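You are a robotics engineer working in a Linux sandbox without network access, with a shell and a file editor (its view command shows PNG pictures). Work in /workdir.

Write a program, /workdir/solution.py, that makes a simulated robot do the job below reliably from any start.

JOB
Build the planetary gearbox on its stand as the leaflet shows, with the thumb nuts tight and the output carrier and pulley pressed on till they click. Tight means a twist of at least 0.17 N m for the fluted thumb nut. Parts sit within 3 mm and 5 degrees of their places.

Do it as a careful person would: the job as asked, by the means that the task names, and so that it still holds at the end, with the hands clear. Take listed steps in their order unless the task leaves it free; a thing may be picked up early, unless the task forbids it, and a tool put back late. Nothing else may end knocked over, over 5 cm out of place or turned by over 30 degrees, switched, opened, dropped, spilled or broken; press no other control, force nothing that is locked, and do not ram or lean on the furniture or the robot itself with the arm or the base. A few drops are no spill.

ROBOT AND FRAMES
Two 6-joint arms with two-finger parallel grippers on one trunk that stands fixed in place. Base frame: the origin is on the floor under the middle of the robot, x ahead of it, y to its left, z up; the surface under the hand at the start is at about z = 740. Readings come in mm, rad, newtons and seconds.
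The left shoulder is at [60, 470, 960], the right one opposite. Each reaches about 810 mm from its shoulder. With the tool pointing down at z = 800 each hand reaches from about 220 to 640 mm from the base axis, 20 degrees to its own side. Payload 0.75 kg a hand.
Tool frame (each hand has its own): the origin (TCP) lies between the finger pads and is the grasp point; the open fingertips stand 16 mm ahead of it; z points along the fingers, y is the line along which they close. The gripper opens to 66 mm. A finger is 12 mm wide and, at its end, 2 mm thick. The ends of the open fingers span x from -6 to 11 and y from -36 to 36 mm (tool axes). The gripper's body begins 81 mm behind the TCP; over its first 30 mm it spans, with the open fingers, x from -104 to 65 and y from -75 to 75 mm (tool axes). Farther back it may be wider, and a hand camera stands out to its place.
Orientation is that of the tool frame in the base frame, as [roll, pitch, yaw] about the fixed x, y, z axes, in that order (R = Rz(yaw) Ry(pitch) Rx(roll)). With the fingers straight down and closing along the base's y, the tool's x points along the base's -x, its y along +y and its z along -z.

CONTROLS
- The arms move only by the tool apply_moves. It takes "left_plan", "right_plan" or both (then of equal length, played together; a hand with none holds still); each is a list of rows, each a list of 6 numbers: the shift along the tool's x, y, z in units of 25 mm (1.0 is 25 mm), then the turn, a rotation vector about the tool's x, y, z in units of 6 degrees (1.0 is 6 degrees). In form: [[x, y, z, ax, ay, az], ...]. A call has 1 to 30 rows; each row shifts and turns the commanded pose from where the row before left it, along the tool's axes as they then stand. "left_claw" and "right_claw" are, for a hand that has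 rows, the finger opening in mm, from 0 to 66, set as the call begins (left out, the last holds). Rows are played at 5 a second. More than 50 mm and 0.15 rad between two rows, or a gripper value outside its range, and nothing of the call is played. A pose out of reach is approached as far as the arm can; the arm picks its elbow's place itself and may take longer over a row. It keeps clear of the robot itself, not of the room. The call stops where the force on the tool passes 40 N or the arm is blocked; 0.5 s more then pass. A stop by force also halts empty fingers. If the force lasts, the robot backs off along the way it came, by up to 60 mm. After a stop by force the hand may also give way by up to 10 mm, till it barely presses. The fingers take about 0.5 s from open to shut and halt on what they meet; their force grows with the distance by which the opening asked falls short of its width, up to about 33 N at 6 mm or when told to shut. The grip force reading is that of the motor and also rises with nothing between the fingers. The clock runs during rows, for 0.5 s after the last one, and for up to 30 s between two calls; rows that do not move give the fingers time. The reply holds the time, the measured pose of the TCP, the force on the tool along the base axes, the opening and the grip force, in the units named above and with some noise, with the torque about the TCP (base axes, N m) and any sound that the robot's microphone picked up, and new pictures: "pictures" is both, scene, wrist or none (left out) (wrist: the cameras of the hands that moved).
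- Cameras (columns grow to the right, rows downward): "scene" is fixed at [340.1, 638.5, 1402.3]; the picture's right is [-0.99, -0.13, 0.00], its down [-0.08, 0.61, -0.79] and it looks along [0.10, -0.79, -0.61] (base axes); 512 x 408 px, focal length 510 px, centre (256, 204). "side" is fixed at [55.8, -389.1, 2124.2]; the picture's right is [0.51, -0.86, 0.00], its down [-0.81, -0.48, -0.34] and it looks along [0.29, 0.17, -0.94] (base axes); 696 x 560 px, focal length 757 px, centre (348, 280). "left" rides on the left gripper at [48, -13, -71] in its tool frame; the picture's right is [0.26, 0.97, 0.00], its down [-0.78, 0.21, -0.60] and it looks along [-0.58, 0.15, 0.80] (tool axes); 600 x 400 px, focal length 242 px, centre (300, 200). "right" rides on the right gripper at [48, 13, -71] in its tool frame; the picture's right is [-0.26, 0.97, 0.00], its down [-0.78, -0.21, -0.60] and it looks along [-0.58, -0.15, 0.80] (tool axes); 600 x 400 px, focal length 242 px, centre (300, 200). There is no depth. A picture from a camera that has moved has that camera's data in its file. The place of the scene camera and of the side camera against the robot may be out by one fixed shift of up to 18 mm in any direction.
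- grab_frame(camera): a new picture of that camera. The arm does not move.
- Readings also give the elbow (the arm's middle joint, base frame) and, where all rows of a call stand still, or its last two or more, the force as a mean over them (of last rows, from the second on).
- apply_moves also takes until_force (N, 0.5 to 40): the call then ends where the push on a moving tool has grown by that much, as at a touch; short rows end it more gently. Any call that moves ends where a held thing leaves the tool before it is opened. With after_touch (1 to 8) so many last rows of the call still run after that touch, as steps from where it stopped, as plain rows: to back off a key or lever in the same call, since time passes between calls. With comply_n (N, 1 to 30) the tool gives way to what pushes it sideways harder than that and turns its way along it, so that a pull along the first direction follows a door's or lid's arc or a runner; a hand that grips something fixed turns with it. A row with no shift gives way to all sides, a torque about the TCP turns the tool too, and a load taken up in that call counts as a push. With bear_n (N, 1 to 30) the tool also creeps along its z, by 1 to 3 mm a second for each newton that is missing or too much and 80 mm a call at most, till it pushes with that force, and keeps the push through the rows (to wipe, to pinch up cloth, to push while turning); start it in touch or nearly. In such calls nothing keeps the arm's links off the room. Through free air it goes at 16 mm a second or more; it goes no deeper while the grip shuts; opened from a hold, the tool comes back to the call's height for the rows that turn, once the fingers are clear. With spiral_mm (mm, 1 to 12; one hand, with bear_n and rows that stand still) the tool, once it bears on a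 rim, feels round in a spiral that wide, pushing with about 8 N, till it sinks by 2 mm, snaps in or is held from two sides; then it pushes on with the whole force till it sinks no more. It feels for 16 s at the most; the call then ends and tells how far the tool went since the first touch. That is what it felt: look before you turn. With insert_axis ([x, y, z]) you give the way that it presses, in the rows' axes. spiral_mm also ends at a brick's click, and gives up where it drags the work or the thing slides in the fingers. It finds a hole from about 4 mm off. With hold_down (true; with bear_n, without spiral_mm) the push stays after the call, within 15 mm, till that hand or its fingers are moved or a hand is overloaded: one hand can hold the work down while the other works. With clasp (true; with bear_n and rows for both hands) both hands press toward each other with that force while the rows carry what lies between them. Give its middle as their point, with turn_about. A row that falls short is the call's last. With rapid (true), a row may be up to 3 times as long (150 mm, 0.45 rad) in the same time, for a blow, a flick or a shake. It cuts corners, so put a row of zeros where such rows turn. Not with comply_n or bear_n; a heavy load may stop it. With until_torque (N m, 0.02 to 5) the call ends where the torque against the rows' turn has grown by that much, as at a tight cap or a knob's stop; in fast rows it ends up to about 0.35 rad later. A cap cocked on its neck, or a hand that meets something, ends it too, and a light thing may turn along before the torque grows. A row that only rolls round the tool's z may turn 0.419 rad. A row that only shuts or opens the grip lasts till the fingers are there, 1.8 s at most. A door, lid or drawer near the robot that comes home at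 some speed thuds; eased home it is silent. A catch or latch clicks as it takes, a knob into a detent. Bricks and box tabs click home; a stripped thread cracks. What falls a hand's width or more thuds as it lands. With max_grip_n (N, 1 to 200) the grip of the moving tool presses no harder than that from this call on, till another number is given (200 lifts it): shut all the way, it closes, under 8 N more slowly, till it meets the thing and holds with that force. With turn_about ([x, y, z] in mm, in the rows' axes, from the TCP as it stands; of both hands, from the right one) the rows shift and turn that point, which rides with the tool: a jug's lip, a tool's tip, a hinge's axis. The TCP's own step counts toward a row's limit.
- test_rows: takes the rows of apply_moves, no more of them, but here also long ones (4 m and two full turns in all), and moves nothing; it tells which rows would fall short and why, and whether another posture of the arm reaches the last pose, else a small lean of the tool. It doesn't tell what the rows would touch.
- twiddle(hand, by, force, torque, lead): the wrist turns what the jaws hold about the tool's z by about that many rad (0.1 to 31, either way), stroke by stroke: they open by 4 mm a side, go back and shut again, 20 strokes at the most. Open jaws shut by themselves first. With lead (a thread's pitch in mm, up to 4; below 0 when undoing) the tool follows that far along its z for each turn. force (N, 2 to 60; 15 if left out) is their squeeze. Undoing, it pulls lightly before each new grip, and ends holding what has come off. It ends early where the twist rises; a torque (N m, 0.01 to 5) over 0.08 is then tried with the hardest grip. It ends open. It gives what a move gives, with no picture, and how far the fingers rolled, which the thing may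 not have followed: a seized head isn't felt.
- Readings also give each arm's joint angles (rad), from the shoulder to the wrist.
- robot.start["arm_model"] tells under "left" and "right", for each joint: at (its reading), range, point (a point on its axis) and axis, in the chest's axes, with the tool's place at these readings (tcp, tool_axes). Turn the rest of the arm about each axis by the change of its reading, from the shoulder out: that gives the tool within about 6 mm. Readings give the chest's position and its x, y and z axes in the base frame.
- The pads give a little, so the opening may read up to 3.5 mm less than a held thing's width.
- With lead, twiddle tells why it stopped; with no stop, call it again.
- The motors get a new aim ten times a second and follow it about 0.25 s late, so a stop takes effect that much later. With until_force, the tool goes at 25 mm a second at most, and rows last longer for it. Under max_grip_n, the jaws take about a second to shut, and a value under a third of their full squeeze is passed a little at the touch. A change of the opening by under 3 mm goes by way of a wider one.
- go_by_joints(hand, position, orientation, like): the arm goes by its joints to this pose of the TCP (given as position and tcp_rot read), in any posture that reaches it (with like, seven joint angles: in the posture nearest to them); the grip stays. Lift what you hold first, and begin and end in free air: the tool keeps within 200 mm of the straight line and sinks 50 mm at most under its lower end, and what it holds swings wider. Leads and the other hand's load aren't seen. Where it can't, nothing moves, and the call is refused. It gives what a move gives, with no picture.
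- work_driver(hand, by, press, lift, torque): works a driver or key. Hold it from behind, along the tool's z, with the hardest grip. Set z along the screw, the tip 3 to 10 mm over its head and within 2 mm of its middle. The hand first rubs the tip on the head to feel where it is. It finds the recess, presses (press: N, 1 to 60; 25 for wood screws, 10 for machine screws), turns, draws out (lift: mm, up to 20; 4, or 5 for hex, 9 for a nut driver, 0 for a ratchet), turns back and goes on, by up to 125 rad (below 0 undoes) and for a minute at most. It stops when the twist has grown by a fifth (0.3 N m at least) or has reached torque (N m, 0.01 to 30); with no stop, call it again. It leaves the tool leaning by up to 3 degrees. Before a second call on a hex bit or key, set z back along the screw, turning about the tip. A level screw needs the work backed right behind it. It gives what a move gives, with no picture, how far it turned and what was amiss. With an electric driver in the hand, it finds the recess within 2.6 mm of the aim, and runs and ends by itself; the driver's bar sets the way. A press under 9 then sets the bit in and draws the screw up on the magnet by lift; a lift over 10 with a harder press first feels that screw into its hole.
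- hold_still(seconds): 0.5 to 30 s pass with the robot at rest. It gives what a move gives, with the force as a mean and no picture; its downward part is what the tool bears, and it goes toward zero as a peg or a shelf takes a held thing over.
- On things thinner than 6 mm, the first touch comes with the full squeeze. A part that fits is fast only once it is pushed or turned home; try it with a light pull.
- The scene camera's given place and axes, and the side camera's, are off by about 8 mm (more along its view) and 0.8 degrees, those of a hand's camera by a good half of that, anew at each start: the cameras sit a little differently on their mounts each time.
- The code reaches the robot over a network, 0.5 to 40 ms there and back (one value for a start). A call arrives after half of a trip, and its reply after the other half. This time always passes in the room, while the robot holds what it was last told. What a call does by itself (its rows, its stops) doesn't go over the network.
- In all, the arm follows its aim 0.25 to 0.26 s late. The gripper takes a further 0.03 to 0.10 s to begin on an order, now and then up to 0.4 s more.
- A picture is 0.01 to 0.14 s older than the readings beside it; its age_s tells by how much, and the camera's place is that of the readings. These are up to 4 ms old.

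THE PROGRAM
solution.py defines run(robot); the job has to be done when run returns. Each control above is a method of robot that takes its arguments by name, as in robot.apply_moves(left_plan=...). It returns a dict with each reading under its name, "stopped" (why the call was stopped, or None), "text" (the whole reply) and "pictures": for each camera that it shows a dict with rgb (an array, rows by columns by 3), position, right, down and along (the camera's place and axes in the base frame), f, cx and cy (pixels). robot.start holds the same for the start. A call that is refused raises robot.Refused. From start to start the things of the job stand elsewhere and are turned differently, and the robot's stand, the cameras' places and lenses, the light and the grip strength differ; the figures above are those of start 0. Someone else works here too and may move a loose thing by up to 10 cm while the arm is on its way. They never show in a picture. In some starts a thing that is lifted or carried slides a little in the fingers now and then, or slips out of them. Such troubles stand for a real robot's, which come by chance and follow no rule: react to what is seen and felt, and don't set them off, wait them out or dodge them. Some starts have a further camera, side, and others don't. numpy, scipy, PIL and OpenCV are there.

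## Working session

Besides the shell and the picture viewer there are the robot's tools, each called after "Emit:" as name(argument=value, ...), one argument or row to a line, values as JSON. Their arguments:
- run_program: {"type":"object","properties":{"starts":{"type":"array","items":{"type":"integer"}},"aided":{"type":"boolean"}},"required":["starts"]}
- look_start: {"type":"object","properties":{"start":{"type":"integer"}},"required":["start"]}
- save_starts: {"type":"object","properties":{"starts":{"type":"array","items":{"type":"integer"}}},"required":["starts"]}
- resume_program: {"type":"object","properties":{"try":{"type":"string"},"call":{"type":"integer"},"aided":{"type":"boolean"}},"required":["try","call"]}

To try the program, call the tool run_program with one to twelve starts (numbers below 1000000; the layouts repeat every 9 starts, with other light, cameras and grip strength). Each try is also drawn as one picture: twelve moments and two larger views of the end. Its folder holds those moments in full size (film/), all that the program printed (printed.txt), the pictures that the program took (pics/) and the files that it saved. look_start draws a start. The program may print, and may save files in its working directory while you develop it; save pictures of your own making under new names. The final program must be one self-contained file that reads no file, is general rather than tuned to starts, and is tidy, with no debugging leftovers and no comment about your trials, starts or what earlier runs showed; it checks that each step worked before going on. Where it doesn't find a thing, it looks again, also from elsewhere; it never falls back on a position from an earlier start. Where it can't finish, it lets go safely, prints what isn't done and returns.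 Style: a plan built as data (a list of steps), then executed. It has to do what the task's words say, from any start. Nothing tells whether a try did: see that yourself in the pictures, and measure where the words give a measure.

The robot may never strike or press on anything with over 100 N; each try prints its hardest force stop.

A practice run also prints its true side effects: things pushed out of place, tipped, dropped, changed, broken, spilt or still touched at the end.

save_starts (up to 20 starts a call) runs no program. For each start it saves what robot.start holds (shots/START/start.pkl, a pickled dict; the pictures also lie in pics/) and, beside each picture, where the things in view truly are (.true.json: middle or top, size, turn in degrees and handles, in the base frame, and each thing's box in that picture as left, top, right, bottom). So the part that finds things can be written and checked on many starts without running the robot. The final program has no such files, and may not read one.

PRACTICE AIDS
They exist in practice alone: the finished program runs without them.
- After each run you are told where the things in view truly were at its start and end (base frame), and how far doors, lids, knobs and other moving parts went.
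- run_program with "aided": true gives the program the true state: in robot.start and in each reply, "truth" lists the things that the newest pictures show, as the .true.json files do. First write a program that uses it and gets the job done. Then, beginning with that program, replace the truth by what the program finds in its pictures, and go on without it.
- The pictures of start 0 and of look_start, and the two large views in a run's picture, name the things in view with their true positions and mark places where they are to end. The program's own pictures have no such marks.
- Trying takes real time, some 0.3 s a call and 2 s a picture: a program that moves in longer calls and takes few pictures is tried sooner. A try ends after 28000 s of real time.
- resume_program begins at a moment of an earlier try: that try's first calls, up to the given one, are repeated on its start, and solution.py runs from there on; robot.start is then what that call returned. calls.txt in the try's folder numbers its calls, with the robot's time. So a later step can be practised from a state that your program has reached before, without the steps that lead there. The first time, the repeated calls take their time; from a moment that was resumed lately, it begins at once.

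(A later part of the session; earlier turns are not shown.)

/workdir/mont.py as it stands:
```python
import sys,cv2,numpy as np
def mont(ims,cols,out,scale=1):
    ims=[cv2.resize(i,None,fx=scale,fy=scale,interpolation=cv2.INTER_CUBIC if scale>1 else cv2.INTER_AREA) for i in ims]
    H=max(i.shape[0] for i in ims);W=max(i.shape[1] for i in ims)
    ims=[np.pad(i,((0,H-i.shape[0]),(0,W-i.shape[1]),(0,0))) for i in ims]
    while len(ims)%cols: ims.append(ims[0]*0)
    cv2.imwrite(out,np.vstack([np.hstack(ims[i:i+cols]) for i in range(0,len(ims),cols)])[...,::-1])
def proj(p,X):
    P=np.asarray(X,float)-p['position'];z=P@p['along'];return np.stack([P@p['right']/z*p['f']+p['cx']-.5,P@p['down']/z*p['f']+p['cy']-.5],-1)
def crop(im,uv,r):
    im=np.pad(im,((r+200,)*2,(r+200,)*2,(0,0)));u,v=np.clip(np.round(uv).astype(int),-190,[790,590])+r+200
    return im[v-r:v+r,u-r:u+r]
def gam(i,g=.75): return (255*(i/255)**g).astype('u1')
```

```bash
cd /workdir && cat src/50_arm.py
```

```text
# ---------------------------------------------------------------- an arm

UPPER_ARM, ELBOW_OFFSET, FOREARM, HAND = np.hypot(300, 60), np.arctan2(60, 300), 300.0, 199.7
LOWEST = np.array([-3.0, -1.75, ELBOW_OFFSET + 0.26, -2.95, -1.75, -2.95])
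HIGHEST = np.array([3.0, 1.19, 3.0, 2.95, 2.1, 2.95])
STRAIGHT_WRIST = 0.2
SAG = np.array([0, -0.016, -0.002, 0, 0, 0])              # aim less joint angle, in the middle of the play
PLAY = np.array([0.0015, 0.014, 0.005, 0.002, 0.002, 0.002])
NO_LAG = np.zeros(6)
CRUISE = TABLE + 165                                      # the fingertips' height over everything on the table
TRUNK_X, WALL_Y = 150.0, -615.0                           # the arms keep ahead of the one and to the left of the other


def chain(q):
    """The tool pose as seen from the shoulder, and the axis and a point of each joint."""
    turret = rot_z(q[0])
    forearm = turret @ rot_y(q[1] + q[2])
    wrist = forearm @ rot_z(q[3])
    tool = wrist @ rot_y(q[4]) @ rot_z(q[5])
    elbow = UPPER_ARM * (turret @ rot_y(q[1] + ELBOW_OFFSET))[:, 2]
    centre = elbow + FOREARM * forearm[:, 2]
    axes = np.array([UP, turret[:, 1], turret[:, 1], forearm[:, 2], wrist[:, 1], tool[:, 2]])
    return frame(centre + HAND * tool[:, 2], tool), axes, np.array([0 * UP, 0 * UP, elbow, centre, centre, centre])


def joints_for(T):
    """The inverse of chain, with the elbow up and the forearm always rolled to the same side."""
    centre = T[:3, 3] - HAND * T[:3, 2]
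    span = norm(centre)
    bend = np.arccos(np.clip((span ** 2 - UPPER_ARM ** 2 - FOREARM ** 2) / (2 * UPPER_ARM * FOREARM), -1, 1))
    q0, q2 = np.arctan2(centre[1], centre[0]), bend + ELBOW_OFFSET
    q1 = np.arccos(centre[2] / span) - np.arctan2(FOREARM * np.sin(bend), UPPER_ARM + FOREARM * np.cos(bend)) - ELBOW_OFFSET
    M = (rot_z(q0) @ rot_y(q1 + q2)).T @ T[:3, :3]
    way = 1 if M[1, 2] > 0 else -1
    return np.array([q0, q1, q2, np.arctan2(way * M[1, 2], way * M[0, 2]), way * np.arccos(np.clip(M[2, 2], -1, 1)),
                     np.arctan2(way * M[2, 1], -way * M[2, 0])])


def nearest_twin(q, near):
    """Of the two wrist postures that give the same pose, the one nearer to a given one."""
    twins = near + wrap(np.array([q, q + [0, 0, 0, np.pi, -2 * q[4], np.pi]]) - near)
    return twins[norm(twins - near).argmin()]


def jacobian(q, point=np.zeros(3)):
    """How a point of the tool shifts and turns (base axes) with each joint."""
    T, axes, places = chain(q)
    return np.r_[np.cross(axes, carry(T, point) - places).T, axes.T]


def to_spare(q):
    """How far each joint is from its limits, and the wrist from being straight."""
    spare = np.minimum(q - LOWEST, HIGHEST - q)
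    spare[4] = min(spare[4], abs(q[4]) - STRAIGHT_WRIST)
    return spare


class Mishap(Exception):
    """This attempt has failed, but another may work."""


class Arm:
    """One arm: its readings, what it was last told, and how it truly differs from its readings."""
    # The spread of self.errors: joint offsets, droop of four joints, the shoulder's place, the camera's mount.
    SPREAD = np.r_[[0.04] * 6, [0.02] * 4, 2, 2, 4, [0.4] * 3, [0.003] * 3]

    def __init__(self, robot, side):
        self.robot, self.side = robot, side
        self.signs = np.array([-1, 1, 1, -1, 1, -1]) if side == "left" else np.ones(6)
        self.shoulder = np.array(robot.start["chest position"]) + [60, 470 if side == "left" else -470, 0]
        self.errors, self.mount, self.play = np.zeros(len(self.SPREAD)), None, np.zeros(6)
        self.usual_share = 0.66         # of a part's edges, this hand's camera makes out so many
        self.sounds = []
        self.load = np.zeros((0, 3))    # points of what it carries
        self.read(robot.start)
        self.aim = self.q

    # ---- geometry

    def nominal(self, q):
        return shifted(chain(q)[0], self.shoulder)

    def bent(self, q, errors):
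        """By how much the links stand off from the joint readings."""
        T, axes, places = chain(q)
        levers = np.cross(axes[1:5], carry(T, [0, 0, -100]) - places[1:5])[:, 2] / 1000
        return errors[:6] + np.r_[0, errors[6:10] * levers, 0]

    def tool(self, q=None, errors=None):
        q, errors = self.q if q is None else q, self.errors if errors is None else errors
        return shifted(self.nominal(q + self.bent(q, errors)), errors[10:13])

    def eye(self, errors=None):
        return self.mount @ from_twist((self.errors if errors is None else errors)[13:])

    def solve(self, T, near=None):
        """The joint readings for a tool pose: in the usual posture, or with the wrist as near as can be to a given one."""
        q = joints_for(shifted(T, -self.shoulder - self.errors[10:13]))
        q = q if near is None else nearest_twin(q, near)
        return q - self.bent(q, self.errors)

    def bearing(self, point):
        return np.arctan2(point[1] - self.shoulder[1], point[0] - self.shoulder[0])

    def cramped(self, q):
        """Whether the arm would come too near to the robot's trunk, to its own shoulder or to the wall."""
        T, _, places = chain(q)
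        outline, (elbow, wrist) = carry(T, OUTLINE) + self.shoulder, places[2:4] + self.shoulder
        return (min(elbow[1] - 60, wrist[1] - 50, outline[:, 1].min() - 15) < WALL_Y or outline[:, 0].min() < TRUNK_X
                or wrist[0] < TRUNK_X + 75 and wrist[2] < self.shoulder[2] + 35
                or norm(outline[:, :2] - self.shoulder[:2]).min() < 140)

    # ---- talking to the robot

    def read(self, reply):
        get = lambda name: np.array(reply[f"{self.side}_{name}"], float)
        q = get("joint angles")[[0, 1, 3, 4, 5, 6]] * self.signs
        T, told = self.nominal(q), Rotation.from_euler("xyz", get("tcp_rot"))
        miss = np.r_[get("position") - T[:3, 3], (told * Rotation.from_matrix(T[:3, :3].T)).as_rotvec(), np.zeros(6)]
        weights = 1 / np.r_[[0.07] * 3, [0.0005] * 9]
        self.q = q + np.linalg.lstsq(np.r_[jacobian(q), np.eye(6)] * weights[:, None], miss * weights, rcond=None)[0]
        self.force = get("mean force" if f"{self.side}_mean force" in reply else "contact_force")
        self.torque, self.gap, self.reply = get("torque"), float(get("finger_gap")), reply
        if reply.get("heard"):
            self.sounds.append(str(reply["heard"]))

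    def push(self):
        """How hard the tool bears down, going by the shoulder's torque, in which friction shows least."""
        J = jacobian(self.q)[:, 1]
        return J @ np.r_[self.force, 1000 * self.torque] / J[2]

    def twist(self, point):
        """The torque that the tool bears about the upright through a point."""
        return self.torque[2] + np.cross(self.tool()[:3, 3] - point, self.force)[2] / 1000

    def heard(self, *words):
        return any(word in sound for word in words for sound in self.sounds)

    def note_aim(self, aim):
        self.play = np.clip(self.play + (aim - self.aim) / PLAY, -1, 1)
        self.aim = aim

    def send(self, aims, claw=None, **options):
        """Plays these joint aims as rows, after the fingers have moved. Returns whether all of them were played."""
        rows, last = [self.aim] * (claw is not None), self.aim
        for aim in np.clip(aims, LOWEST - 0.13, HIGHEST + 0.1):
            speed = np.max([abs(jacobian(q) @ (aim - last)) for q in np.linspace(last, aim, 5)], 0)
            count = int(max(norm(speed[:3]) / 40, norm(speed[3:]) / 0.12, abs(aim - last).max() / 0.2)) + 1
            rows += list(np.linspace(last, aim, count + 1)[1:])
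            last = aim
        if claw is not None:
            options[self.side + "_claw"] = float(np.clip(claw, 0, OPEN))
        for part in np.array_split(rows, (len(rows) + 29) // 30):
            poses = [self.nominal(q) for q in (self.aim, *part)]
            plan = [(to_twist(inv(a) @ b) / np.repeat([25, rad(6)], 3)).tolist() for a, b in zip(poses, poses[1:])]
            self.read(self.robot.apply_moves(**{self.side + "_plan": plan}, **options))
            for aim in part:
                self.note_aim(aim)
            if self.reply.get("heard"): say("HEARD", self.reply.get("heard"))  # dev
            stopped = self.reply["stopped"] or "short" in self.reply["text"]
            if stopped:
                say("STOP", self.side, self.reply["stopped"], [l[-70:] for l in self.reply["text"].split("\n") if "short" in l], F(self.q, 2))  # dev
                self.note_aim(self.q)
            if len(self.load) and self.gap < EMPTY:
                self.unload()
                raise Mishap("it has slipped out of the fingers")
            if stopped:
                return False
        return True

    def unload(self):
        self.load = np.zeros((0, 3))

    def rest(self, rows=2, **options):
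        return self.send([self.aim] * rows, **options)

    # ---- motion

    def lag(self):
        """The shift and turn (base axes) by which the tool trails its aim, beyond the usual sag and play."""
        aimed, got = chain(self.aim - SAG - PLAY * self.play)[0], chain(self.q)[0]
        return np.r_[aimed[:3, 3] - got[:3, 3], to_twist(aimed @ inv(got))[3:]]

    def follow(self, goals, lag=None, **options):
        """Goes through these joint angles, allowing for play, and for the lag that there is now unless one is given."""
        ahead, aims, play = from_twist(self.lag() if lag is None else lag), [], self.play
        for q, step in zip(goals, np.diff([self.q, *goals], axis=0)):
            play = np.clip(play + step / 0.002, -1, 1)
            if lag is not NO_LAG:
                T = chain(q)[0]
                q = nearest_twin(joints_for(frame(T[:3, 3] + ahead[:3, 3], ahead[:3, :3] @ T[:3, :3])), q)
            aims.append(q + SAG + PLAY * play)
        return self.send(aims, **options)

    def relax(self, lag):
        """Stops pushing against whatever the tool touches, given the lag that it had in free air."""
        self.follow([self.q] * 2, lag)

    def line(self, goal, step=25.0, **options):
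        start = self.tool()
        turn, shift = to_twist(inv(start) @ goal)[3:], goal[:3, 3] - start[:3, 3]
        count = int(max(norm(shift) / step, norm(turn) / 0.1)) + 1
        path = [self.q]
        for t in np.linspace(0, 1, count + 1)[1:]:
            path.append(self.solve(shifted(start @ from_twist(np.r_[0, 0, 0, turn * t]), shift * t), path[-1]))
        return self.follow(path[1:], **options)

    def too_low(self, T):
        """By how much the gripper at T, or its load, is too low to pass over everything on the table."""
        lowest = [carry(T, points)[:, 2].min(initial=np.inf) for points in (gripper_skin(self.gap), self.load)]
        return max(0, CRUISE - 5 - lowest[0], CRUISE - 48 - lowest[1])

    def rise(self):
        for _ in range(3):
            short = self.too_low(self.tool())
            if short < 10 or self.line(shifted(self.tool(), UP * (short + 5))):
                break

    def bend_elbow(self):
        """Rows can't tell a straight elbow which way to bend."""
        q = self.q + [0, -0.45, 0.7, 0, -0.25, 0]
        T = self.nominal(q)
        self.read(self.robot.go_by_joints(hand=self.side, position=T[:3, 3].tolist(), like=np.insert(q * self.signs, 2, 0).tolist(),
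                                          orientation=Rotation.from_matrix(T[:3, :3]).as_euler("xyz").tolist()))
        self.note_aim(q)
        say("BEND", F(q, 3), "got", F(self.q, 3), self.reply["text"][:300])  # dev

    def travel(self, goal, **options):
        """Goes by the joints from one pose at cruising height to another, without dipping between them.
        The forearm only rolls while the wrist is bent. Where the wrist is straight the arm may falter, and goes on."""
        for _ in range(6):
            if self.q[2] < ELBOW_OFFSET + 0.12:
                self.bend_elbow()
            end = self.solve(shifted(goal, UP * self.too_low(goal)))
            path = np.linspace(self.q, end, int(max(abs(end - self.q) / [0.06, 0.06, 0.1, 0.15, 0.08, 0.15])) + 2)[1:]
            rolls = np.cumsum(np.r_[abs(path[:-1, 4]) > STRAIGHT_WRIST, 1])
            path[:, 3::2] = self.q[3::2] + (rolls / rolls[-1])[:, None] * (end - self.q)[3::2]
            for q in path[:-1]:
                T = self.tool(q)
                q[1] -= self.too_low(T) / norm(T[:2, 3] - self.shoulder[:2])
            if self.follow(path, NO_LAG, **options):
                return

    def nudge(self, shift, turn=np.zeros(3), point=TIP, **options):
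        """One small move of a point of the tool, which leaves the sticky shoulder alone where that will do."""
        weights = 1 / np.array([0.15, 0.15, 0.6, 0.007, 0.007, 0.007])
        J, want = jacobian(self.q, point) * weights[:, None], np.r_[shift, turn] * weights

        def best(free):
            A = J * free
            dq = np.linalg.solve(A.T @ A + np.eye(6) / 0.05 ** 2, A.T @ want)
            return dq, norm(A @ dq - want)

        dq, _ = best(np.ones(6))
        if dq[1] * self.play[1] < 0.8 * abs(dq[1]):
            spared, miss = best(np.array([1, 0, 1, 1, 1, 1]))
            dq = spared if miss < 1.5 else dq
        way = np.sign(dq) * (abs(dq) > 0.0003)
        return self.send([self.aim + dq + 0.75 * PLAY * (way - self.play * abs(way))] * 2, **options)

    def miss(self, goal, point=TIP):
        """The shift of the point and the turn that would bring the tool to the goal."""
        T = self.tool()
        return carry(goal, point) - carry(T, point), Rotation.from_matrix(goal[:3, :3] @ T[:3, :3].T).as_rotvec()

    def settle(self, goal, across=0.5, upward=1.0, point=TIP, tries=8):
        """Nudges the tool till it is this near to the goal."""
        for _ in range(tries):
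            shift, turn = self.miss(goal, point)
            if norm(shift[:2]) < across and abs(shift[2]) < upward and norm(turn) < 0.02:
                return True
            self.nudge(0.85 * shift, 0.85 * turn, point)
        return False
```

```bash
cd /workdir && cat src/80_scout.py
```

```text
# ---------------------------------------------------------------- looking about

VIEWPOINTS = [(x, y) for y in (-40, -180, -320, -460, 70, 210) for x in (290, 420, 550)]
PARKING = {"left": (350, 340), "right": (340, -420)}
WORK_AREA = (TRUNK_X + 50, WALL_Y + 15), (780, 320)
STIRRED = variances(0.2, 0.2, 0.1, 0.002, 0.002, 0.04)
LOCATED = variances(2, 2, 2, 0.06, 0.06, 0.1)


class Unfinished(Exception):
    """The job can't go on."""


class Scout:
    """Keeps the map of the table up to date with the hands' cameras."""

    def __init__(self, robot):
        self.arms = [Arm(robot, side) for side in ("left", "right")]
        self.map, self.clutter = Map(self.arms), np.full(Terrain.SIZE, -1, np.int8)
        self.wanted, self.last_seen, self.view = ["stand"], {}, None
        self.fallen, self.suspects = {}, []     # likely poses of the parts that fell, and other spots where they may be

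    @property
    def stand(self):
        return self.map.all("stand")[0]

    def missing(self):
        return [kind for kind in self.wanted if len(self.map.all(kind)) < COUNTS[kind]]

    def terrain(self, but=None):
        points = [carry(t.world, t.shape.relief if t.built_in else t.shape.cloud) for t in self.map.things if t is not but]
        return Terrain(np.vstack(points), self.clutter)

    def stir(self, times=1):
        """Allows for the parts on the stand having been jogged."""
        for thing in self.map.things:
            if thing.built_in and thing is not self.stand:
                self.map.shake(thing, times * STIRRED)

    def photograph(self, arm):
        arm.rest(pictures="wrist")
        self.view = View(arm)
        if arm.mount is None:
            arm.mount, _ = find_mount(self.view)

    def look(self, arm, scan=False):
        """Takes a picture and learns from it. Returns the things that were made out in it."""
        self.photograph(arm)
        return self.study(self.view, scan)

    def study(self, view, scan=False, near=False):
        """A scan also forgets what has gone, and takes in what is new."""
        self.map.begin(view)
        things = sorted(self.map.things, key=lambda t: (not t.built_in, t.holder is None, -t.shape.radius))
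        fits = {t: self.map.sight(view, t, near) for t in things if self.map.in_view(view, t)}
        seen = {t for t, fit in fits.items() if fit is not None and fit.good}
        say("look", view.arm.side, *(f"{t.kind[:3]}{'*' * bool(t.holder)}:{f.share:.2f}/{f.surprise:.1f}" for t, f in fits.items() if f), "jit", F(self.map.jitter[:3]))  # dev
        if scan:
            self.scan(view, seen, [t for t in fits if t not in seen and t.loose])
        return seen

    def scan(self, view, seen, doubtful):
        ground = Ground(view)

        def covered(things, margin=2):
            cells = np.zeros(ground.codes.shape, bool)
            for t in things:
                cells |= ground.cover(t.shape, t.world)
            return cv2.dilate(cells.astype(np.uint8), disc_kernel(margin)) > 0

        for thing in doubtful:
            if ground.gone(thing, covered(t for t in self.map.things if t is not thing and (t in seen or t.holder))):
                self.forget(thing)
        for family, blob in ground.blobs(covered(self.map.things)) if self.missing() else ():
            kinds = [kind for kind in SHAPES if family_of(kind) == family]
            found = recognise(self.map, view, ground, blob, kinds) if set(kinds) & set(self.missing()) else None
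            if found is None or found[0] in self.fallen or found[0] not in self.missing():
                spot = ground.points(np.argwhere(blob).mean(0))[:2]
                if ((WORK_AREA[0] < spot) & (spot < WORK_AREA[1])).all():
                    self.suspects += [(kind, spot) for kind in kinds if kind in self.fallen and ground.may_be(SHAPES[kind], blob)]
            else:
                kind, pose = found
                for twin in self.map.all(kind):
                    if twin not in seen and twin.loose and norm(twin.place - pose[:3, 3]) < 28:
                        self.forget(twin)
                thing = self.map.add(kind, pose, NEW_FOUND)
                fit = self.map.sight(view, thing, near=True)
                say("found", kind, F(thing.place), F(deg(yaw_of(thing.pose))), fit and round(fit.share, 2))  # dev
                if fit is not None and fit.good:
                    seen.add(thing)
                else:
                    self.map.things.remove(thing)
        if not self.fallen:
            ground.chart(self.clutter, covered(self.map.things, 5), covered((t for t in seen if t.loose), 5))

    def forget(self, thing):
        say("forget", thing.kind, F(thing.place))  # dev
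        self.map.things.remove(thing)
        self.last_seen[thing.kind] = thing.place[:2]

    def lose(self, thing, *likely):
        """Notes that a part may have fallen, and may now lie any way up. It may be at one of the likely poses."""
        thing.pose, thing.holder, thing.built_in = thing.world, None, False
        self.fallen[thing.kind] = [thing.pose, *likely]
        if thing in self.map.things:
            self.forget(thing)

    def chart_bare(self, thing):
        """Notes that there is bare table under a thing."""
        x, y = (thing.place[:2] - Terrain.CORNER).astype(int)
        cv2.circle(self.clutter, (int(y), int(x)), int(thing.shape.radius) + 15, 0, cv2.FILLED)

    def free_spots(self, thing, terrain):
        """Some spots of bare table with room for the thing: near to it, and in good reach of both hands."""
        room = cv2.distanceTransform(((terrain.grown[0] < TABLE) & (self.clutter == 0)).astype(np.uint8), cv2.DIST_L2, 5)
        free, spots = 10 * np.argwhere(room[::10, ::10] > thing.shape.radius + 14) + Terrain.CORNER, []
        free = free[((free > np.add(WORK_AREA[0], (150, 130))) & (free < np.subtract(WORK_AREA[1], 90))).all(1)]
        for near, count in ((thing.place[:2], 4), ((420, 0.4 * thing.place[1]), 9)):
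            for spot in sorted(free, key=lambda spot: norm(spot - near)):
                if len(spots) < count and all(norm(spot - other) > 55 for other in spots):
                    spots.append(spot)
        return spots

    def over(self, arm, spot, side=0):
        """A good pose for the hand at cruising height over a spot, or None. Side 0 faces ahead, side 1 faces away."""
        tip = np.r_[spot, CRUISE]
        headings = sorted(arm.bearing(tip) + rad(np.array([-42, -27, 27, 42])), key=abs, reverse=bool(side))
        poses = [leaning(tip + [ahead, 0, 0], heading, rad(42)) for ahead in (0, 35, 70) for heading in headings]
        return next((T for T in poses if to_spare(arm.solve(T)).min() > 0.08 and not arm.cramped(arm.solve(T))), None)

    def go(self, arm, goal, **options):
        """Takes a hand to a pose at cruising height, with the other hand out of its way."""
        other = self.arms[arm is self.arms[0]]
        if norm(stance(other.tool())[0][:2] - PARKING[other.side]) > 40:
            other.travel(self.over(other, PARKING[other.side]))
        arm.travel(goal, **options)

    def search(self, done, promise):
        """Looks from the most promising viewpoint and the next, and then from their other side, till done."""
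        for side in (0, 1):
            spots = list(VIEWPOINTS)
            while spots and not done():
                spots.sort(key=promise)
                spot = spots.pop()
                arm = self.arms[spot[1] < 30]
                pose = self.over(arm, spot, side)
                if pose is not None:
                    self.go(arm, pose, claw=OPEN)
                    self.look(arm, scan=True)
        return done()

    def unseen(self, spot):
        """How much of the table ahead of a viewpoint has not been seen yet."""
        x, y = np.array(spot) - Terrain.CORNER
        return (self.clutter[x:x + 210, y - 110:y + 110] < 0).sum()

    def survey(self):
        """Finds the stand, learns from several pictures of it how each arm is bent, and then finds the parts."""
        if not self.search(lambda: not self.missing(), lambda spot: -norm(np.subtract(spot, (420, 0)))):
            raise Unfinished("the stand was not found")
        views = []
        for arm, way in zip(self.arms[::-1], (-1, 1)):
            for back, aside, side in ((150, 10, 0), (60, 60, 0), (60, 60, 1), (130, 90, 1)):
                pose = self.over(arm, self.stand.place[:2] + [-back, way * aside], side)
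                if pose is not None:
                    self.go(arm, pose)
                    self.look(arm)
                    views.append(self.view)
        for _ in range(3):
            self.map.doubt_everything()
            for view in views:
                self.study(view, near=True)
            self.stand.pose = max((self.stand.pose @ upright(0, 0, 0, rad(turn)) for turn in (0, 90, 180, 270)),
                                  key=lambda T: agreement(views, self.stand.shape, T))
        self.wanted, self.clutter[:] = list(COUNTS), -1
        for view in views:
            self.study(view, scan=True)
        self.search(lambda: not self.missing(), self.unseen)

    def vantages(self, points, heights, count):
        """Hands and poses, with the tips at one of these heights, that show some points well and from all sides."""
        middle, terrain, options = points.mean(0), self.terrain(), []
        around_it = [(t.shape, inv(t.world)) for t in self.map.things if norm(t.place - middle) < 160]
        for arm, height, turn, lean, back, aside in product(self.arms, heights, rad([-70, -35, 8, 35, 70]), rad([18, 32, 46]),
                                                            (-0.45, -0.1, 0.25, 0.6), (-0.6, 0, 0.6)):
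            heading, scale = arm.bearing(middle) + turn, height + 95 - middle[2]
            T = leaning(np.r_[middle[:2], height] - scale * rot_z(heading) @ [back, aside, 0], heading, lean)
            way_up, local = carry(T, arm.eye()[:3, 3]) - middle, carry(inv(T @ arm.eye()), points)
            if unit(way_up)[2] > 0.7 and rating(arm, T, [OPEN], terrain)[0] > 9:
                shown = (abs(local[:, :2]) < [1.0, 0.7] * local[:, 2:]).all(1)
                shown &= ~fingers_hide(carry(inv(T), points), arm.eye()[:3, 3], OPEN, margin=5)
                for shape, back_to in around_it:
                    shown &= ~shape.hides(carry(back_to, points), carry(back_to, middle + way_up))
                options.append((2 * shown.mean() - norm(way_up) / 150, unit(way_up), arm, T))
        chosen = []

        def worth(option):
            novelty = min([angle_between(option[1], other[1]) for other in chosen], default=0)
            return option[0] + 2 * min(novelty, 0.75) + 0.2 * any(option[2] is other[2] for other in chosen)

        while options and len(chosen) < count:
            chosen.append(max(options, key=worth))
        return sorted((option[2:] for option in chosen), key=lambda pair: (pair[0].side, stance(pair[1])[1]))

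    def tour(self, points, heights, count):
        """Takes so many pictures of some points."""
        views = []
        for arm, T in self.vantages(points, heights, count):
            self.go(arm, at_cruise(T), claw=OPEN)
            if carry(T, TIP)[2] < CRUISE - 5:
                arm.line(T)
            self.look(arm, scan=True)
            views.append(self.view)
            say("VIEW", arm.side, F(carry(T, TIP), 0), F(deg(stance(T)[1:]), 0))  # dev
            arm.rise()
        return views

    def examine(self, kind, spot, within):
        """Looks for a fallen part within so many mm of a spot, first from afar and then from close by.
        Returns the Guess and the pictures."""
        shape, hints = SHAPES[kind], [T for T in self.fallen[kind] if norm(T[:2, 3] - spot) < within]
        area = [np.r_[spot, TABLE + 0.4 * within] + rot_z(a) @ [0.6 * within, 0, 0] for a in range(6)]
        views = self.tour(np.array(area), [CRUISE], 3 + int(within / 40))
        guess = Locator(self.map, views, kind, spot).locate(within, hints)
        say("FAR", kind, F(spot, 0), self.told(kind, guess))  # dev
        if guess.score > 0.1:
            top = shape.heights(guess.pose)[1]
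            close = self.tour(carry(guess.pose, shape.cloud[::len(shape.cloud) // 40]), np.minimum(top + np.array([22, 50, 85]), CRUISE), 3)
            views = views[::2] + close
            guess = Locator(self.map, views, kind, carry(guess.pose, shape.middle)[:2]).locate(shape.radius, [guess.pose])
            say("CLOSE", kind, self.told(kind, guess))  # dev
        return guess, views

    def hunt(self, kind):
        """Finds a fallen part: where it fell, or at one of the patches of its colour that nothing else explains."""
        fell_at, tried, results = self.fallen[kind][0][:2, 3], [], []

        def best():
            """The best score so far, against what these cameras usually give."""
            return max((guess.score for guess, _ in results), default=0) / np.mean([arm.usual_share for arm in self.arms])

        def found():
            while best() < 1.04:
                spots = [spot for k, spot in self.suspects if k == kind and all(norm(spot - other) > 25 for other in tried)]
                if not spots or len(tried) > 9:
                    break
                tried.append(min(spots, key=lambda spot: norm(spot - fell_at)))
                results.append(self.examine(kind, tried[-1], 42 + SHAPES[kind].radius / 2))
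            return best() > 0.88

        self.suspects = []
        self.stir(times=9)
        if norm(fell_at - self.stand.place[:2]) < 110:
            results.append(self.examine(kind, self.stand.place[:2], 100))
        else:
            self.suspects.append((kind, fell_at))
        self.search(found, lambda spot: -norm(np.add(spot, (70, 0)) - fell_at))
        if best() < 0.72:
            raise Unfinished(f"the {kind} was not found again")
        guess, views = max(results, key=lambda result: result[0].score)
        del self.fallen[kind]
        return self.enter(kind, guess.pose, views)

    def enter(self, kind, pose, views):
        """Puts a part that has been located on the map."""
        thing = self.map.add(kind, SHAPES[kind].face_up(pose), LOCATED)
        if thing.standing:
            self.map.put(thing, upright(*thing.place[:2], TABLE, yaw_of(thing.pose)), np.minimum(LOCATED, NEW_FOUND))
        for view in views:
            self.study(view)
        say("ENTER", kind, self.told(kind, Guess(0, 0, thing.pose)))  # dev
        return thing

    def find(self, kind):
        """A part of this kind that has fallen, or else the loose one that lies nearest to the stand."""
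        loose = lambda: [t for t in self.map.all(kind) if t.loose]
        last = self.last_seen.get(kind, self.stand.place[:2])
        if kind not in self.fallen and not self.search(loose, lambda spot: -norm(np.add(spot, (70, 0)) - last)):
            self.fallen[kind] = [upright(*last, TABLE)]
        if kind in self.fallen:
            return self.hunt(kind)
        return min(loose(), key=lambda t: (t.standing, norm(t.place - self.stand.place)))
```

```bash
cd /workdir && cat src/67_locating.py; cat v/loc.py; cat v/t16.py; cat v/ed.py; cat py
```

```text
# ---------------------------------------------------------------- finding a part that may lie any way up

def directions(count):
    """Turns that point the z axis in so many directions, evenly spread, from straight up to straight down."""
    return [rot_z(2.39996 * k) @ rot_y(np.arccos(z)) for k, z in enumerate(np.linspace(1, -1, count))]


Guess = namedtuple("Guess", "score share pose")
NO_GUESS = Guess(-1.0, 0.0, None)


class Locator:
    """Works out from several pictures how a part lies near a spot. Colours give the likely poses, and edges decide."""
    CELL, COUNTS = 2.0, (120, 120, 90)

    def __init__(self, world, views, kind, spot):
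        self.world, self.views, self.kind, self.shape = world, views, kind, SHAPES[kind]
        self.random, self.small = np.random.default_rng(0), self.shape.radius < 20
        self.probes = self.random.permutation(self.shape.cloud)[:160] - self.shape.middle
        self.corner = np.r_[np.asarray(spot) - self.CELL * self.COUNTS[0] / 2, TABLE - 9]
        points = (self.corner + self.CELL * np.moveaxis(np.indices(self.COUNTS), 0, -1)).astype(np.float32)
        total, count = np.zeros(self.COUNTS), np.ones(self.COUNTS)
        for view in views:
            ground = Ground(view)
            (evidence, roof), cells = ground.evidence(kind, world.things), ground.cells(points)
            in_sight = points[..., 2] > roof[cells] - 2
            total, count = total + evidence[cells] * in_sight, count + in_sight
        taken = points[..., 2] < TABLE
        for thing in world.things:
            if norm(thing.place[:2] - spot) < 220:
                taken |= thing.shape.solid(carry(inv(thing.world), points))
        self.likely = total / count
        self.room = self.CELL * np.where(taken, 0.5 - distance_transform_edt(taken), distance_transform_edt(~taken) - 0.5)
        self.smooth = gaussian_filter(np.where(taken, -1.5, self.likely), 0.7).astype(np.float32)

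    def cells(self, points):
        cells = np.clip(((points - self.corner) / self.CELL + 0.5).astype(np.int32), 0, np.array(self.COUNTS) - 1)
        return cells[..., 0], cells[..., 1], cells[..., 2]

    def peaks(self, within):
        """Where there is a lump of the right colour and about the right size that something could bear."""
        size = norm(self.probes).mean() / self.CELL
        lumps = np.maximum(self.likely, 0) * (self.room > 0)
        lumps = gaussian_filter(lumps, 0.45 * size) - gaussian_filter(lumps, (1.1 * size, 1.1 * size, 0.45 * size))
        lumps[(self.room < 0) | (self.room > 1.2 * self.shape.radius)] = 0
        peaks = np.argwhere((lumps == maximum_filter(lumps, int(2.5 * size))) & (lumps > 0.04))
        peaks = [peak for peak in peaks if norm(peak[:2] - np.array(self.COUNTS[:2]) / 2) * self.CELL < within]
        return [self.corner + self.CELL * peak for peak in sorted(peaks, key=lambda peak: -lumps[tuple(peak)])[:3]]

    def colour_scores(self, middles, turns):
        return self.smooth[self.cells(middles[:, None] + self.probes @ turns.transpose(0, 2, 1))].mean(1)

    def colour_score(self, T):
        return self.colour_scores(carry(T, self.shape.middle)[None], T[None, :3, :3])[0]

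    def climb(self, peak):
        """Poses near a peak that suit the colours, by many random walks uphill. Colours don't tell how a small part is turned."""
        turns = np.array(directions(130)) if self.small else Rotation.random(3000, self.random).as_matrix()
        middles = peak + self.random.normal(size=(len(turns), 3)) * self.shape.radius / 6
        scores = self.colour_scores(middles, turns)
        for stride in np.geomspace(4, 0.7, 140):
            steps = stride * self.random.normal(size=(2, len(scores), 3))
            tried = middles + 0.7 * steps[0], Rotation.from_rotvec(steps[1] * (not self.small) / self.shape.radius).as_matrix() @ turns
            new = self.colour_scores(*tried)
            better = new > scores
            middles[better], turns[better], scores[better] = tried[0][better], tried[1][better], new[better]
            keep = np.argsort(-scores)[:max(int(0.985 * len(scores)), 600)]
            middles, turns, scores = middles[keep], turns[keep], scores[keep]
        poses = [frame(middle - R @ self.shape.middle, R) for middle, R in zip(middles, turns)]
        return poses if self.small else self.distinct(poses, 120)

    def distinct(self, poses, count):
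        """The first so many of the poses that differ by more than an edge fit can make up for."""
        kept, marks = [], np.zeros((0, 8))
        for T in poses:
            spin = self.shape.turns * yaw_of(frame(axes=turn_between(T[:3, 2], UP) @ T[:3, :3]))
            mark = np.r_[carry(T, self.shape.middle) / 6, T[:3, 2] / 0.25, np.cos(spin), np.sin(spin)]
            if len(kept) < count and norm(marks - mark).min(initial=9) > 1:
                kept, marks = kept + [T], np.vstack([marks, mark])
        return kept

    def sights(self, T, limit):
        found = [(view, *visible_edges(view, self.shape, T, self.world.in_the_way(view, T, self.shape), limit))
                 for view in self.views]
        return [sight for sight in found if len(sight[1]) > 20]

    def rough_score(self, T):
        return 0.3 * self.colour_score(T) + sum(best_shift(*sight, 3)[1] for sight in self.sights(T, 120)) / len(self.views)

    def refine(self, T):
        """The pose near T that suits the edges best. It scores less if it hangs in the air or cuts into something."""
        middle = frame(self.shape.middle)
        for blurs in ((3.5, 2.5, 1.8), (1.8, 1.2), (1.2, 0.9, 0.7)):
            sights = self.sights(T, 300)
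            if len(sights) < 2:
                return NO_GUESS._replace(pose=T)
            fit = Fit(sights, T @ middle, variances(3, 3, 3, 0.2, 0.2, 0.2), blurs=blurs)
            T = fit.pose @ inv(middle)
        rest = self.shape.rested(T)
        stable = norm(carry(rest, self.shape.middle) - fit.pose[:3, 3]) < 3 and angle_between(rest[2, :3], self.shape.face_up(T)[2, :3]) < rad(9)
        room = map_coordinates(self.room, (carry(T, self.shape.cloud) - self.corner).T / self.CELL, order=1, mode="nearest").min()
        score = fit.share * (fit.count / 700) ** 0.25 + 0.3 * self.colour_score(T)
        return Guess(score + (0.05 if stable else -0.03 * max(abs(room) - 1.5, 0)), fit.share, rest if stable else T)

    def variants(self, T):
        """The pose turned over onto each side, and as it would come to rest on the table."""
        middle = frame(self.shape.middle)
        turns = [rot_z(a) @ rot_y(b) for a in rad([0, 90, 180, 270]) for b in rad([90, 180])] + [np.eye(3)]
        poses = [T @ middle @ frame(axes=R) @ inv(middle) for R in turns]
        return poses + [self.shape.rested(P) for P in poses if P[2, 3] < TABLE + 2 * self.shape.radius]

    def best_of(self, poses, count):
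        spins = np.arange(0, self.shape.period - 0.01, 0.27) if self.small and self.shape.turns else [0.0]
        poses = sorted((T @ upright(0, 0, 0, spin) for T in poses for spin in spins), key=lambda T: -self.rough_score(T))
        return [self.refine(T) for T in poses[:count]]

    def locate(self, within, hints=()):
        """The best Guess within so many mm of the spot."""
        guesses = [self.refine(T) for T in hints]
        for peak in self.peaks(within):
            guesses += self.best_of(self.climb(peak), 30)
        for _ in range(2):
            guesses.sort(key=lambda guess: -guess.score)
            guesses += self.best_of([P for T in self.distinct([guess.pose for guess in guesses], 2) for P in self.variants(T)], 15)
        self.guesses = guesses  # dev
        return max(guesses, key=lambda guess: guess.score, default=NO_GUESS)
from dev import *
import re
def case(run,mark,a,b):
    d=f'runs/{run}';job,L=load_job(run,mark);P,_=picfiles(d)
    P=dict(zip([n+1 for n,(k,kw,o) in enumerate(L) if 'pictures' in kw],sorted((f for f in glob.glob(d+'/pics/*.png') if not os.path.basename(f).startswith('000_')),key=lambda f:int(os.path.basename(f).split('_')[0]))))
    for t in list(job.map.things):
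        if t.holder: job.map.things.remove(t)
    job.stir(9);V=[]
    for m in re.finditer(r'\[(\d+)\] VIEW',open(d+'/notes.txt').read()):
        if a<=int(m[1])<=b: v=view_at(job,P,L,int(m[1]));job.study(v);V.append(v)
    return job,V,L
from v.loc import *
job,V,L=case('038_start48','motor0_mishap0',60,86)
t=time.time();lo=Locator(job.map,V[:5],'motor',job.stand.place[:2]);print(time.time()-t,job.stand.place,lo.peaks(100))
ims=[]
for v in V[:5]:
    g=Ground(v);e,r=g.evidence('motor',job.map.things);c=np.array(g.cells(job.stand.place+25*UP));sl=np.s_[c[0]-70:c[0]+70,c[1]-70:c[1]+70]
    rgb=v.sample(v.rgb,v.project(g.points(np.moveaxis(np.indices((480,480)),0,-1))))[sl]
    ims.append(np.vstack([cv2.resize(gam(rgb),None,fx=2,fy=2),cv2.resize(np.repeat(((e[sl]+1)*127).astype('u1')[...,None],3,2),None,fx=2,fy=2,interpolation=0)]))
mont(ims,5,'v/a.png',1)
def _p(f): return f if '/' in f else f'/workdir/src/{f}.py'
def sub(f,a,b,n=1):
    f=_p(f);s=open(f).read();assert s.count(a)>=1,(f,a);open(f,'w').write(s.replace(a,b,n))
def between(f,a,b,new):
    f=_p(f);s=open(f).read();i=s.index(a);j=s.index(b,i);open(f,'w').write(s[:i]+new+s[j:])
#!/bin/bash
cd /workdir; PYTHONPATH=$PYTHONPATH:/workdir exec python3 "$@"
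```

```bash
cd /workdir && cat dev.py | head -120; cat x/dev_head.py; cat x/m.py; cat build.py; ls runs | tail -26 | tr '\n' ' '; ls runs/037_start27 | tr '\n' ' '
```

```text
import glob,pickle,os,sys,time
_src=''.join(open(f).read() for f in sorted(glob.glob('/workdir/src/*.py'))+['/workdir/x/dev_head.py'])
open('/tmp/all.py','w').write(_src)
exec(compile(_src,'/tmp/all.py','exec'))
np.set_printoptions(suppress=True,linewidth=200,precision=2)
from mont import mont,gam
def overlay(view,P,sc=3,box=None,col=(255,0,255),flip=False,pad=12,g=.7):
    uv=view.project(P)
    if box is None: box=np.r_[np.maximum(uv.min(0)-pad,0),uv.max(0)+pad].astype(int)
    im=cv2.resize(gam(view.rgb[box[1]:box[3],box[0]:box[2]],g),None,fx=sc,fy=sc,interpolation=2)
    for u,v in ((uv-box[:2]+.5)*sc-.5): cv2.circle(im,(int(round(u)),int(round(v))),0 if sc<4 else 1,col,-1)
    return np.ascontiguousarray(im[::-1,::-1]) if flip else im
def fitsize(im,s):
    k=s/max(im.shape[:2]);return cv2.resize(im,None,fx=k,fy=k,interpolation=cv2.INTER_AREA if k<1 else 2)
class Fake:
    def __init__(s,start): s.start=start
NAMES={"bare stepper motor":'motor',"ring gear housing":'ring',"pinned planet carrier":'carrier',"sun gear":'sun',"planet gear":'planet',"output carrier":'output',"bearing bridge":'bridge',"fluted thumb nut":'nut',"sealed bearing":'bearing',"spacer collar":'collar',"belt pulley":'pulley'}
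def true_parts(s):
    import truth;out=[]
    for t in truth.truth(s%9):
        if t['name'] not in NAMES: continue
        k=NAMES[t['name']];a=rad(t['yaw']+90*(k in('ring','bridge')));c=np.array(t['centre'][:2])-{'ring':6.7,'bridge':12.5}.get(k,0)*np.array([np.cos(a),np.sin(a)])
        out.append((k,upright(*c,TABLE,a)))
    return out
def load_survey(s,run='01[24]'):
    st,L=pickle.load(open(glob.glob(f'runs/{run}_start{s}/log.pkl')[-1],'rb'))
    arms={h:Arm(Fake(st),h) for h in('left','right')};V=[]
    for h,r in L: arms[h].read(r);V.append(View(arms[h]))
    return arms,V
def load_job(run,name,make=None):
    d=sorted(glob.glob(f'runs/{run}*'))[-1];st=pickle.load(open(f'{d}/state_{name}.pkl','rb'));L=pickle.load(open(f'{d}/log.pkl','rb'))
    job=(make or globals().get('Builder',Scout))(Fake(L[0][2]));set_state(job,st)
    return job,L
def picfiles(d,off=0):
    L=pickle.load(open(f'{d}/log.pkl','rb'))
    fs=sorted((f for f in glob.glob(d+'/pics/*.png') if not os.path.basename(f).startswith('000_')),key=lambda f:int(os.path.basename(f).split('_')[0]))
    ns=[n+1+off for n,(k,kw,o) in enumerate(L) if 'pictures' in kw]
    return dict(zip(ns,fs)),L
def view_at(job,P,L,n):
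    k,kw,o=L[n-1];h='left' if 'left_plan' in kw else 'right';a=job.arms[h=='right']
    o['pictures'][h]['rgb']=np.ascontiguousarray(cv2.imread(P[n])[...,::-1]);a.read(o);return View(a)
def dsets(pat='035'):
    out=[]
    for d in sorted(glob.glob(f'runs/{pat}*'),key=lambda d:(d[:8],int(d.split('start')[1]))):
        P,L=picfiles(d);P=dict(zip([n+1 for n,(k,kw,o) in enumerate(L) if 'pictures' in kw or k=='grab_frame'],sorted((f for f in glob.glob(d+'/pics/*.png') if not os.path.basename(f).startswith('000_')),key=lambda f:int(os.path.basename(f).split('_')[0]))))
        cur=None;ref=[]
        for l in open(d+'/notes.txt'):
            w=l.split()
            if len(w)<2 or not w[0].startswith('['): continue
            n=int(w[0][1:-1])
            if w[1]=='DROP':
                prev=cur;cur=dict(d=d,kind=w[2],over=w[3]=='True',at=np.array(w[4:6],float),views=[],P=P,L=L,n=n,ref=[c for c in out if c['d']==d and c['over']][-1]['views'] if prev else ref);out.append(cur)
            elif w[1]=='MARK' and cur: cur['mark']=w[2]
            elif w[1]=='VIEW': (cur['views'] if cur else ref).append(n)
        for c in out:
            if c['d']==d:
                before=[t['centre'] for k,kw,o in L[:c['n']-3] for t in o.get('truth',[]) if NAMES.get(t['name'])==c['kind']]
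                ts={tuple(t['centre']):t for n in c['views'] for t in L[n-1][2].get('truth',[]) if NAMES.get(t['name'])==c['kind']}
                c['truth']=max(ts.values(),key=lambda t:min(norm(np.subtract(t['centre'],b)) for b in before),default=None)
    return out
def prepared(c):
    job=Builder(Fake(c['L'][0][2]));set_state(job,pickle.load(open(f"{c['d']}/state_{c['mark']}.pkl",'rb')))
    for t in job.map.things:
        if t.built_in and t is not job.stand: job.map.shake(t,variances(1,1,.1,.002,.002,.08))
    V=[]
    for n in c['views']:
        v=view_at(job,c['P'],c['L'],n);job.study(v);V.append(v)
    return job,V
class _A:
    def __init__(s,e,u): s.e=e;s.usual_share=u
    def eye(s): return s.e
def samples(f='v/drops035.pkl'):
    S=pickle.load(open(f,'rb'))
    for s in S:
        V=[]
        for x in s['views']:
            v=View.__new__(View);v.rgb,v.pose,v.q,v.gap,v.f,v.centre,v.tone,e,u=x;v.arm=_A(e,u);v._strength=None;V.append(v)
        s['views']=V;m=Map.__new__(Map);m.things=[];s['map']=m
        for k,T,b in s['things']: t=Thing(k,T,None);t.built_in=b;m.things.append(t)
    return S
import pickle, base64
NAMES={"bare stepper motor":'motor',"ring gear housing":'ring',"pinned planet carrier":'carrier',"sun gear":'sun',"planet gear":'planet',"output carrier":'output',"bearing bridge":'bridge',"fluted thumb nut":'nut',"sealed bearing":'bearing',"spacer collar":'collar',"belt pulley":'pulley'}
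def F(v,n=1): return ' '.join(f'{x:.{n}f}' for x in np.ravel(v))
NOTES=[];REC=[]
def say(*a): NOTES.append(f'[{REC[0].n if REC else 0}] '+' '.join(str(x) for x in a))
class Rec:
    def __init__(s,r): s.r=r;s.start=r.start;s.n=0;s.log=[];s.Refused=r.Refused;REC[:]=[s]
    def __getattr__(s,k):
        f=getattr(s.r,k)
        def g(**kw):
            o=f(**kw);s.n+=1;s.log.append((k,kw,{a:({c:{x:y for x,y in p.items() if x!='rgb'} for c,p in b.items()} if a=='pictures' else b) for a,b in o.items()}));return o
        return g
def get_state(job):
    m=job.map
    return dict(cov=m.cov,arms=[{k:v for k,v in a.__dict__.items() if k not in('robot','reply')} for a in job.arms],
        things=[(t.kind,t.pose,t.slot,t.holder and t.holder.side,{k:v for k,v in t.__dict__.items() if k not in('kind','shape','slot','pose','holder')}) for t in m.things],
        n=REC[0].n,clutter=cv2.imencode('.png',(job.clutter+1).astype('u1'))[1].tobytes(),last=job.last_seen,jitter=m.jitter,step=getattr(job,'step',0),more={k:getattr(job,k) for k in('fallen','width','direct','turn','kind','number') if hasattr(job,k)})
def set_state(job,st):
    for a,d in zip(job.arms,st['arms']): a.__dict__.update(d)
    for k,T,slot,h,d in st['things']:
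        t=Thing(k,T,slot);t.__dict__.update(d);t.holder=h and job.arms[h=='right'];job.map.things.append(t)
    job.map.cov=st['cov'];job.map.jitter=st['jitter'];job.last_seen=st['last'];job.step=st['step'];job.wanted=list(COUNTS)
    job.clutter=cv2.imdecode(np.frombuffer(st['clutter'],'u1'),0).astype('i1')-1
    job.clutter=np.pad(job.clutter,((Terrain.SIZE[0]-len(job.clutter),0),(0,0)),constant_values=-1)
    job.__dict__.update(st.get('more',{}))
    if REC: REC[0].n=st['n']
    job.part=next((t for t in job.map.things if t.holder),None)
    if job.part: job.arm=job.part.holder
    for a in job.arms: a.sounds=[]
def mark(job,name):
    st=get_state(job);st['cov']=st['cov'].astype('f8');pickle.dump(st,open(f'state_{name}.pkl','wb'));say('MARK',name)
def truth(arm,thing):
    for t in sorted(arm.reply.get('truth',[]),key=lambda t:norm(np.array(t['centre'])-thing.place)):
        if NAMES.get(t['name'])==thing.kind: return f"truth {t['centre']} yaw {t['yaw']} tilt {t.get('tilt')}"
    return ''
def dev_run(robot,make,main):
    robot=Rec(robot);job=make(robot)
    try:
        if STATE: set_state(job,pickle.loads(base64.b64decode(STATE)))
        main(job)
    except Exception:
        import traceback;say(traceback.format_exc()[-900:]);print('CRASH')
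    finally:
        open('notes.txt','w').write('\n'.join(NOTES)+'\n')
        pickle.dump(robot.log,open('log.pkl','wb'))

def _where(self):
    t=self.part;seat=self.seat();a=t.holder
    v=to_twist(inv(seat)@(a.tool()@from_twist(self.map.jitter)@t.pose if a else t.pose));v[:3]=seat[:3,:3]@v[:3];v[3:]=seat[:3,:3]@v[3:]
    return 'off '+F(v[:3])+' | '+F(deg(v[3:]))+(' F '+F(a.force)+' push '+F(a.push())+' gap '+F(a.gap) if a else '')
Builder.where=_where
def steps(job,skip=lambda s:False,until=None):
    if not STATE: job.step=0
    try:
        for n,s in list(enumerate(PLAN))[job.step:]:
            job.step=n
            if skip(s): continue
            if until and until(s): return
            getattr(job,s[0])(*s[1:]);job.step=n+1;mark(job,s[0] if len(s)==1 else f'{s[1]}{(s+(0,))[2]}_{s[0]}')
        print('ALL DONE')
    except Unfinished as e: say('Unfinished',e);print('UNFINISHED',e)
    job.withdraw()
def run(robot): dev_run(robot,Builder,main)
def _told(self,kind,g):
    if g.pose is None: return 'none'
    sh=SHAPES[kind];c=carry(g.pose,[0,0,sh.top/2]);st=self.stand.place;c0=c-st+np.array([535,-90,740] if st[0]<560 else [585,-40,740])
    ts=[t for k,kw,o in REC[0].log[-40:] for t in o.get('truth',[]) if NAMES.get(t['name'])==kind] if REC else []
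    t=min(ts[::-1],key=lambda t:round(norm(np.array(t['centre'])-c0)/8),default=None)
    return f"score {g.score:.2f}/{g.share:.2f} at {F(c0,0)} tilt {deg(tilt_of(g.pose)):.0f}"+(f" truth {F(t['centre'],0)} tilt {t.get('tilt')}" if t else '')
Scout.told=_told
def main(job): steps(job)
import sys,glob,base64,pickle,re
src=''.join(open(f).read() for f in sorted(glob.glob('/workdir/src/*.py')))
if sys.argv[1:]==['final']:
    open('/workdir/solution.py','w').write(''.join(l for l in src.splitlines(True) if not l.rstrip().endswith('# dev')));sys.exit()
state=None;src+='\n\n'+open('/workdir/x/dev_head.py').read()
for f in sys.argv[1:]:
    if f.endswith('.pkl'): state=base64.b64encode(open(f,'rb').read()).decode();print('resume at call',pickle.load(open(f,'rb'))['n'])
    else: src+='\n\n'+open(f).read()
open('/workdir/solution.py','w').write(src+f'\nSTATE={state!r}\n')
036_start7 036_start8 037_start27 037_start28 037_start29 037_start3 037_start30 037_start31 037_start32 037_start33 037_start34 037_start35 037_start36 037_start37 038_start38 038_start39 038_start40 038_start41 038_start42 038_start43 038_start44 038_start45 038_start46 038_start47 038_start48 038_start49 calls.txt film film.png log.pkl notes.txt pics printed.txt solution.py state_bearing0_fit.pkl state_bearing0_picked.pkl state_bridge0_fit.pkl state_bridge0_picked.pkl state_carrier0_fit.pkl state_carrier0_picked.pkl state_collar0_fit.pkl state_collar0_picked.pkl state_inspect.pkl state_motor0_fit.pkl state_motor0_picked.pkl state_nut0_fit.pkl state_nut0_picked.pkl state_nut0_tighten.pkl state_nut1_fit.pkl state_nut1_picked.pkl state_nut1_tighten.pkl state_nut2_fit.pkl state_nut2_picked.pkl state_nut2_tighten.pkl state_output0_fit.pkl state_output0_picked.pkl state_planet0_fit.pkl state_planet0_picked.pkl state_planet1_fit.pkl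 state_planet1_picked.pkl state_planet2_fit.pkl state_planet2_picked.pkl state_planet3_fit.pkl state_planet3_picked.pkl state_pulley0_fit.pkl state_pulley0_mishap0.pkl state_pulley0_picked.pkl state_ring0_fit.pkl state_ring0_picked.pkl state_sun0_fit.pkl state_sun0_picked.pkl state_survey.pkl 
```

```bash
cd /workdir && sed -i 's/^from v.loc import \*/exec(open("v\/loc.py").read())/' v/t16.py && timeout 500 ./py v/t16.py 2>&1 | grep -v "^\[" | tail -5
```

```text
2.5009450912475586 [584.86 -34.1  739.99] [array([584.86, -32.1 , 781.  ]), array([662.86, -72.1 , 747.  ])]
```

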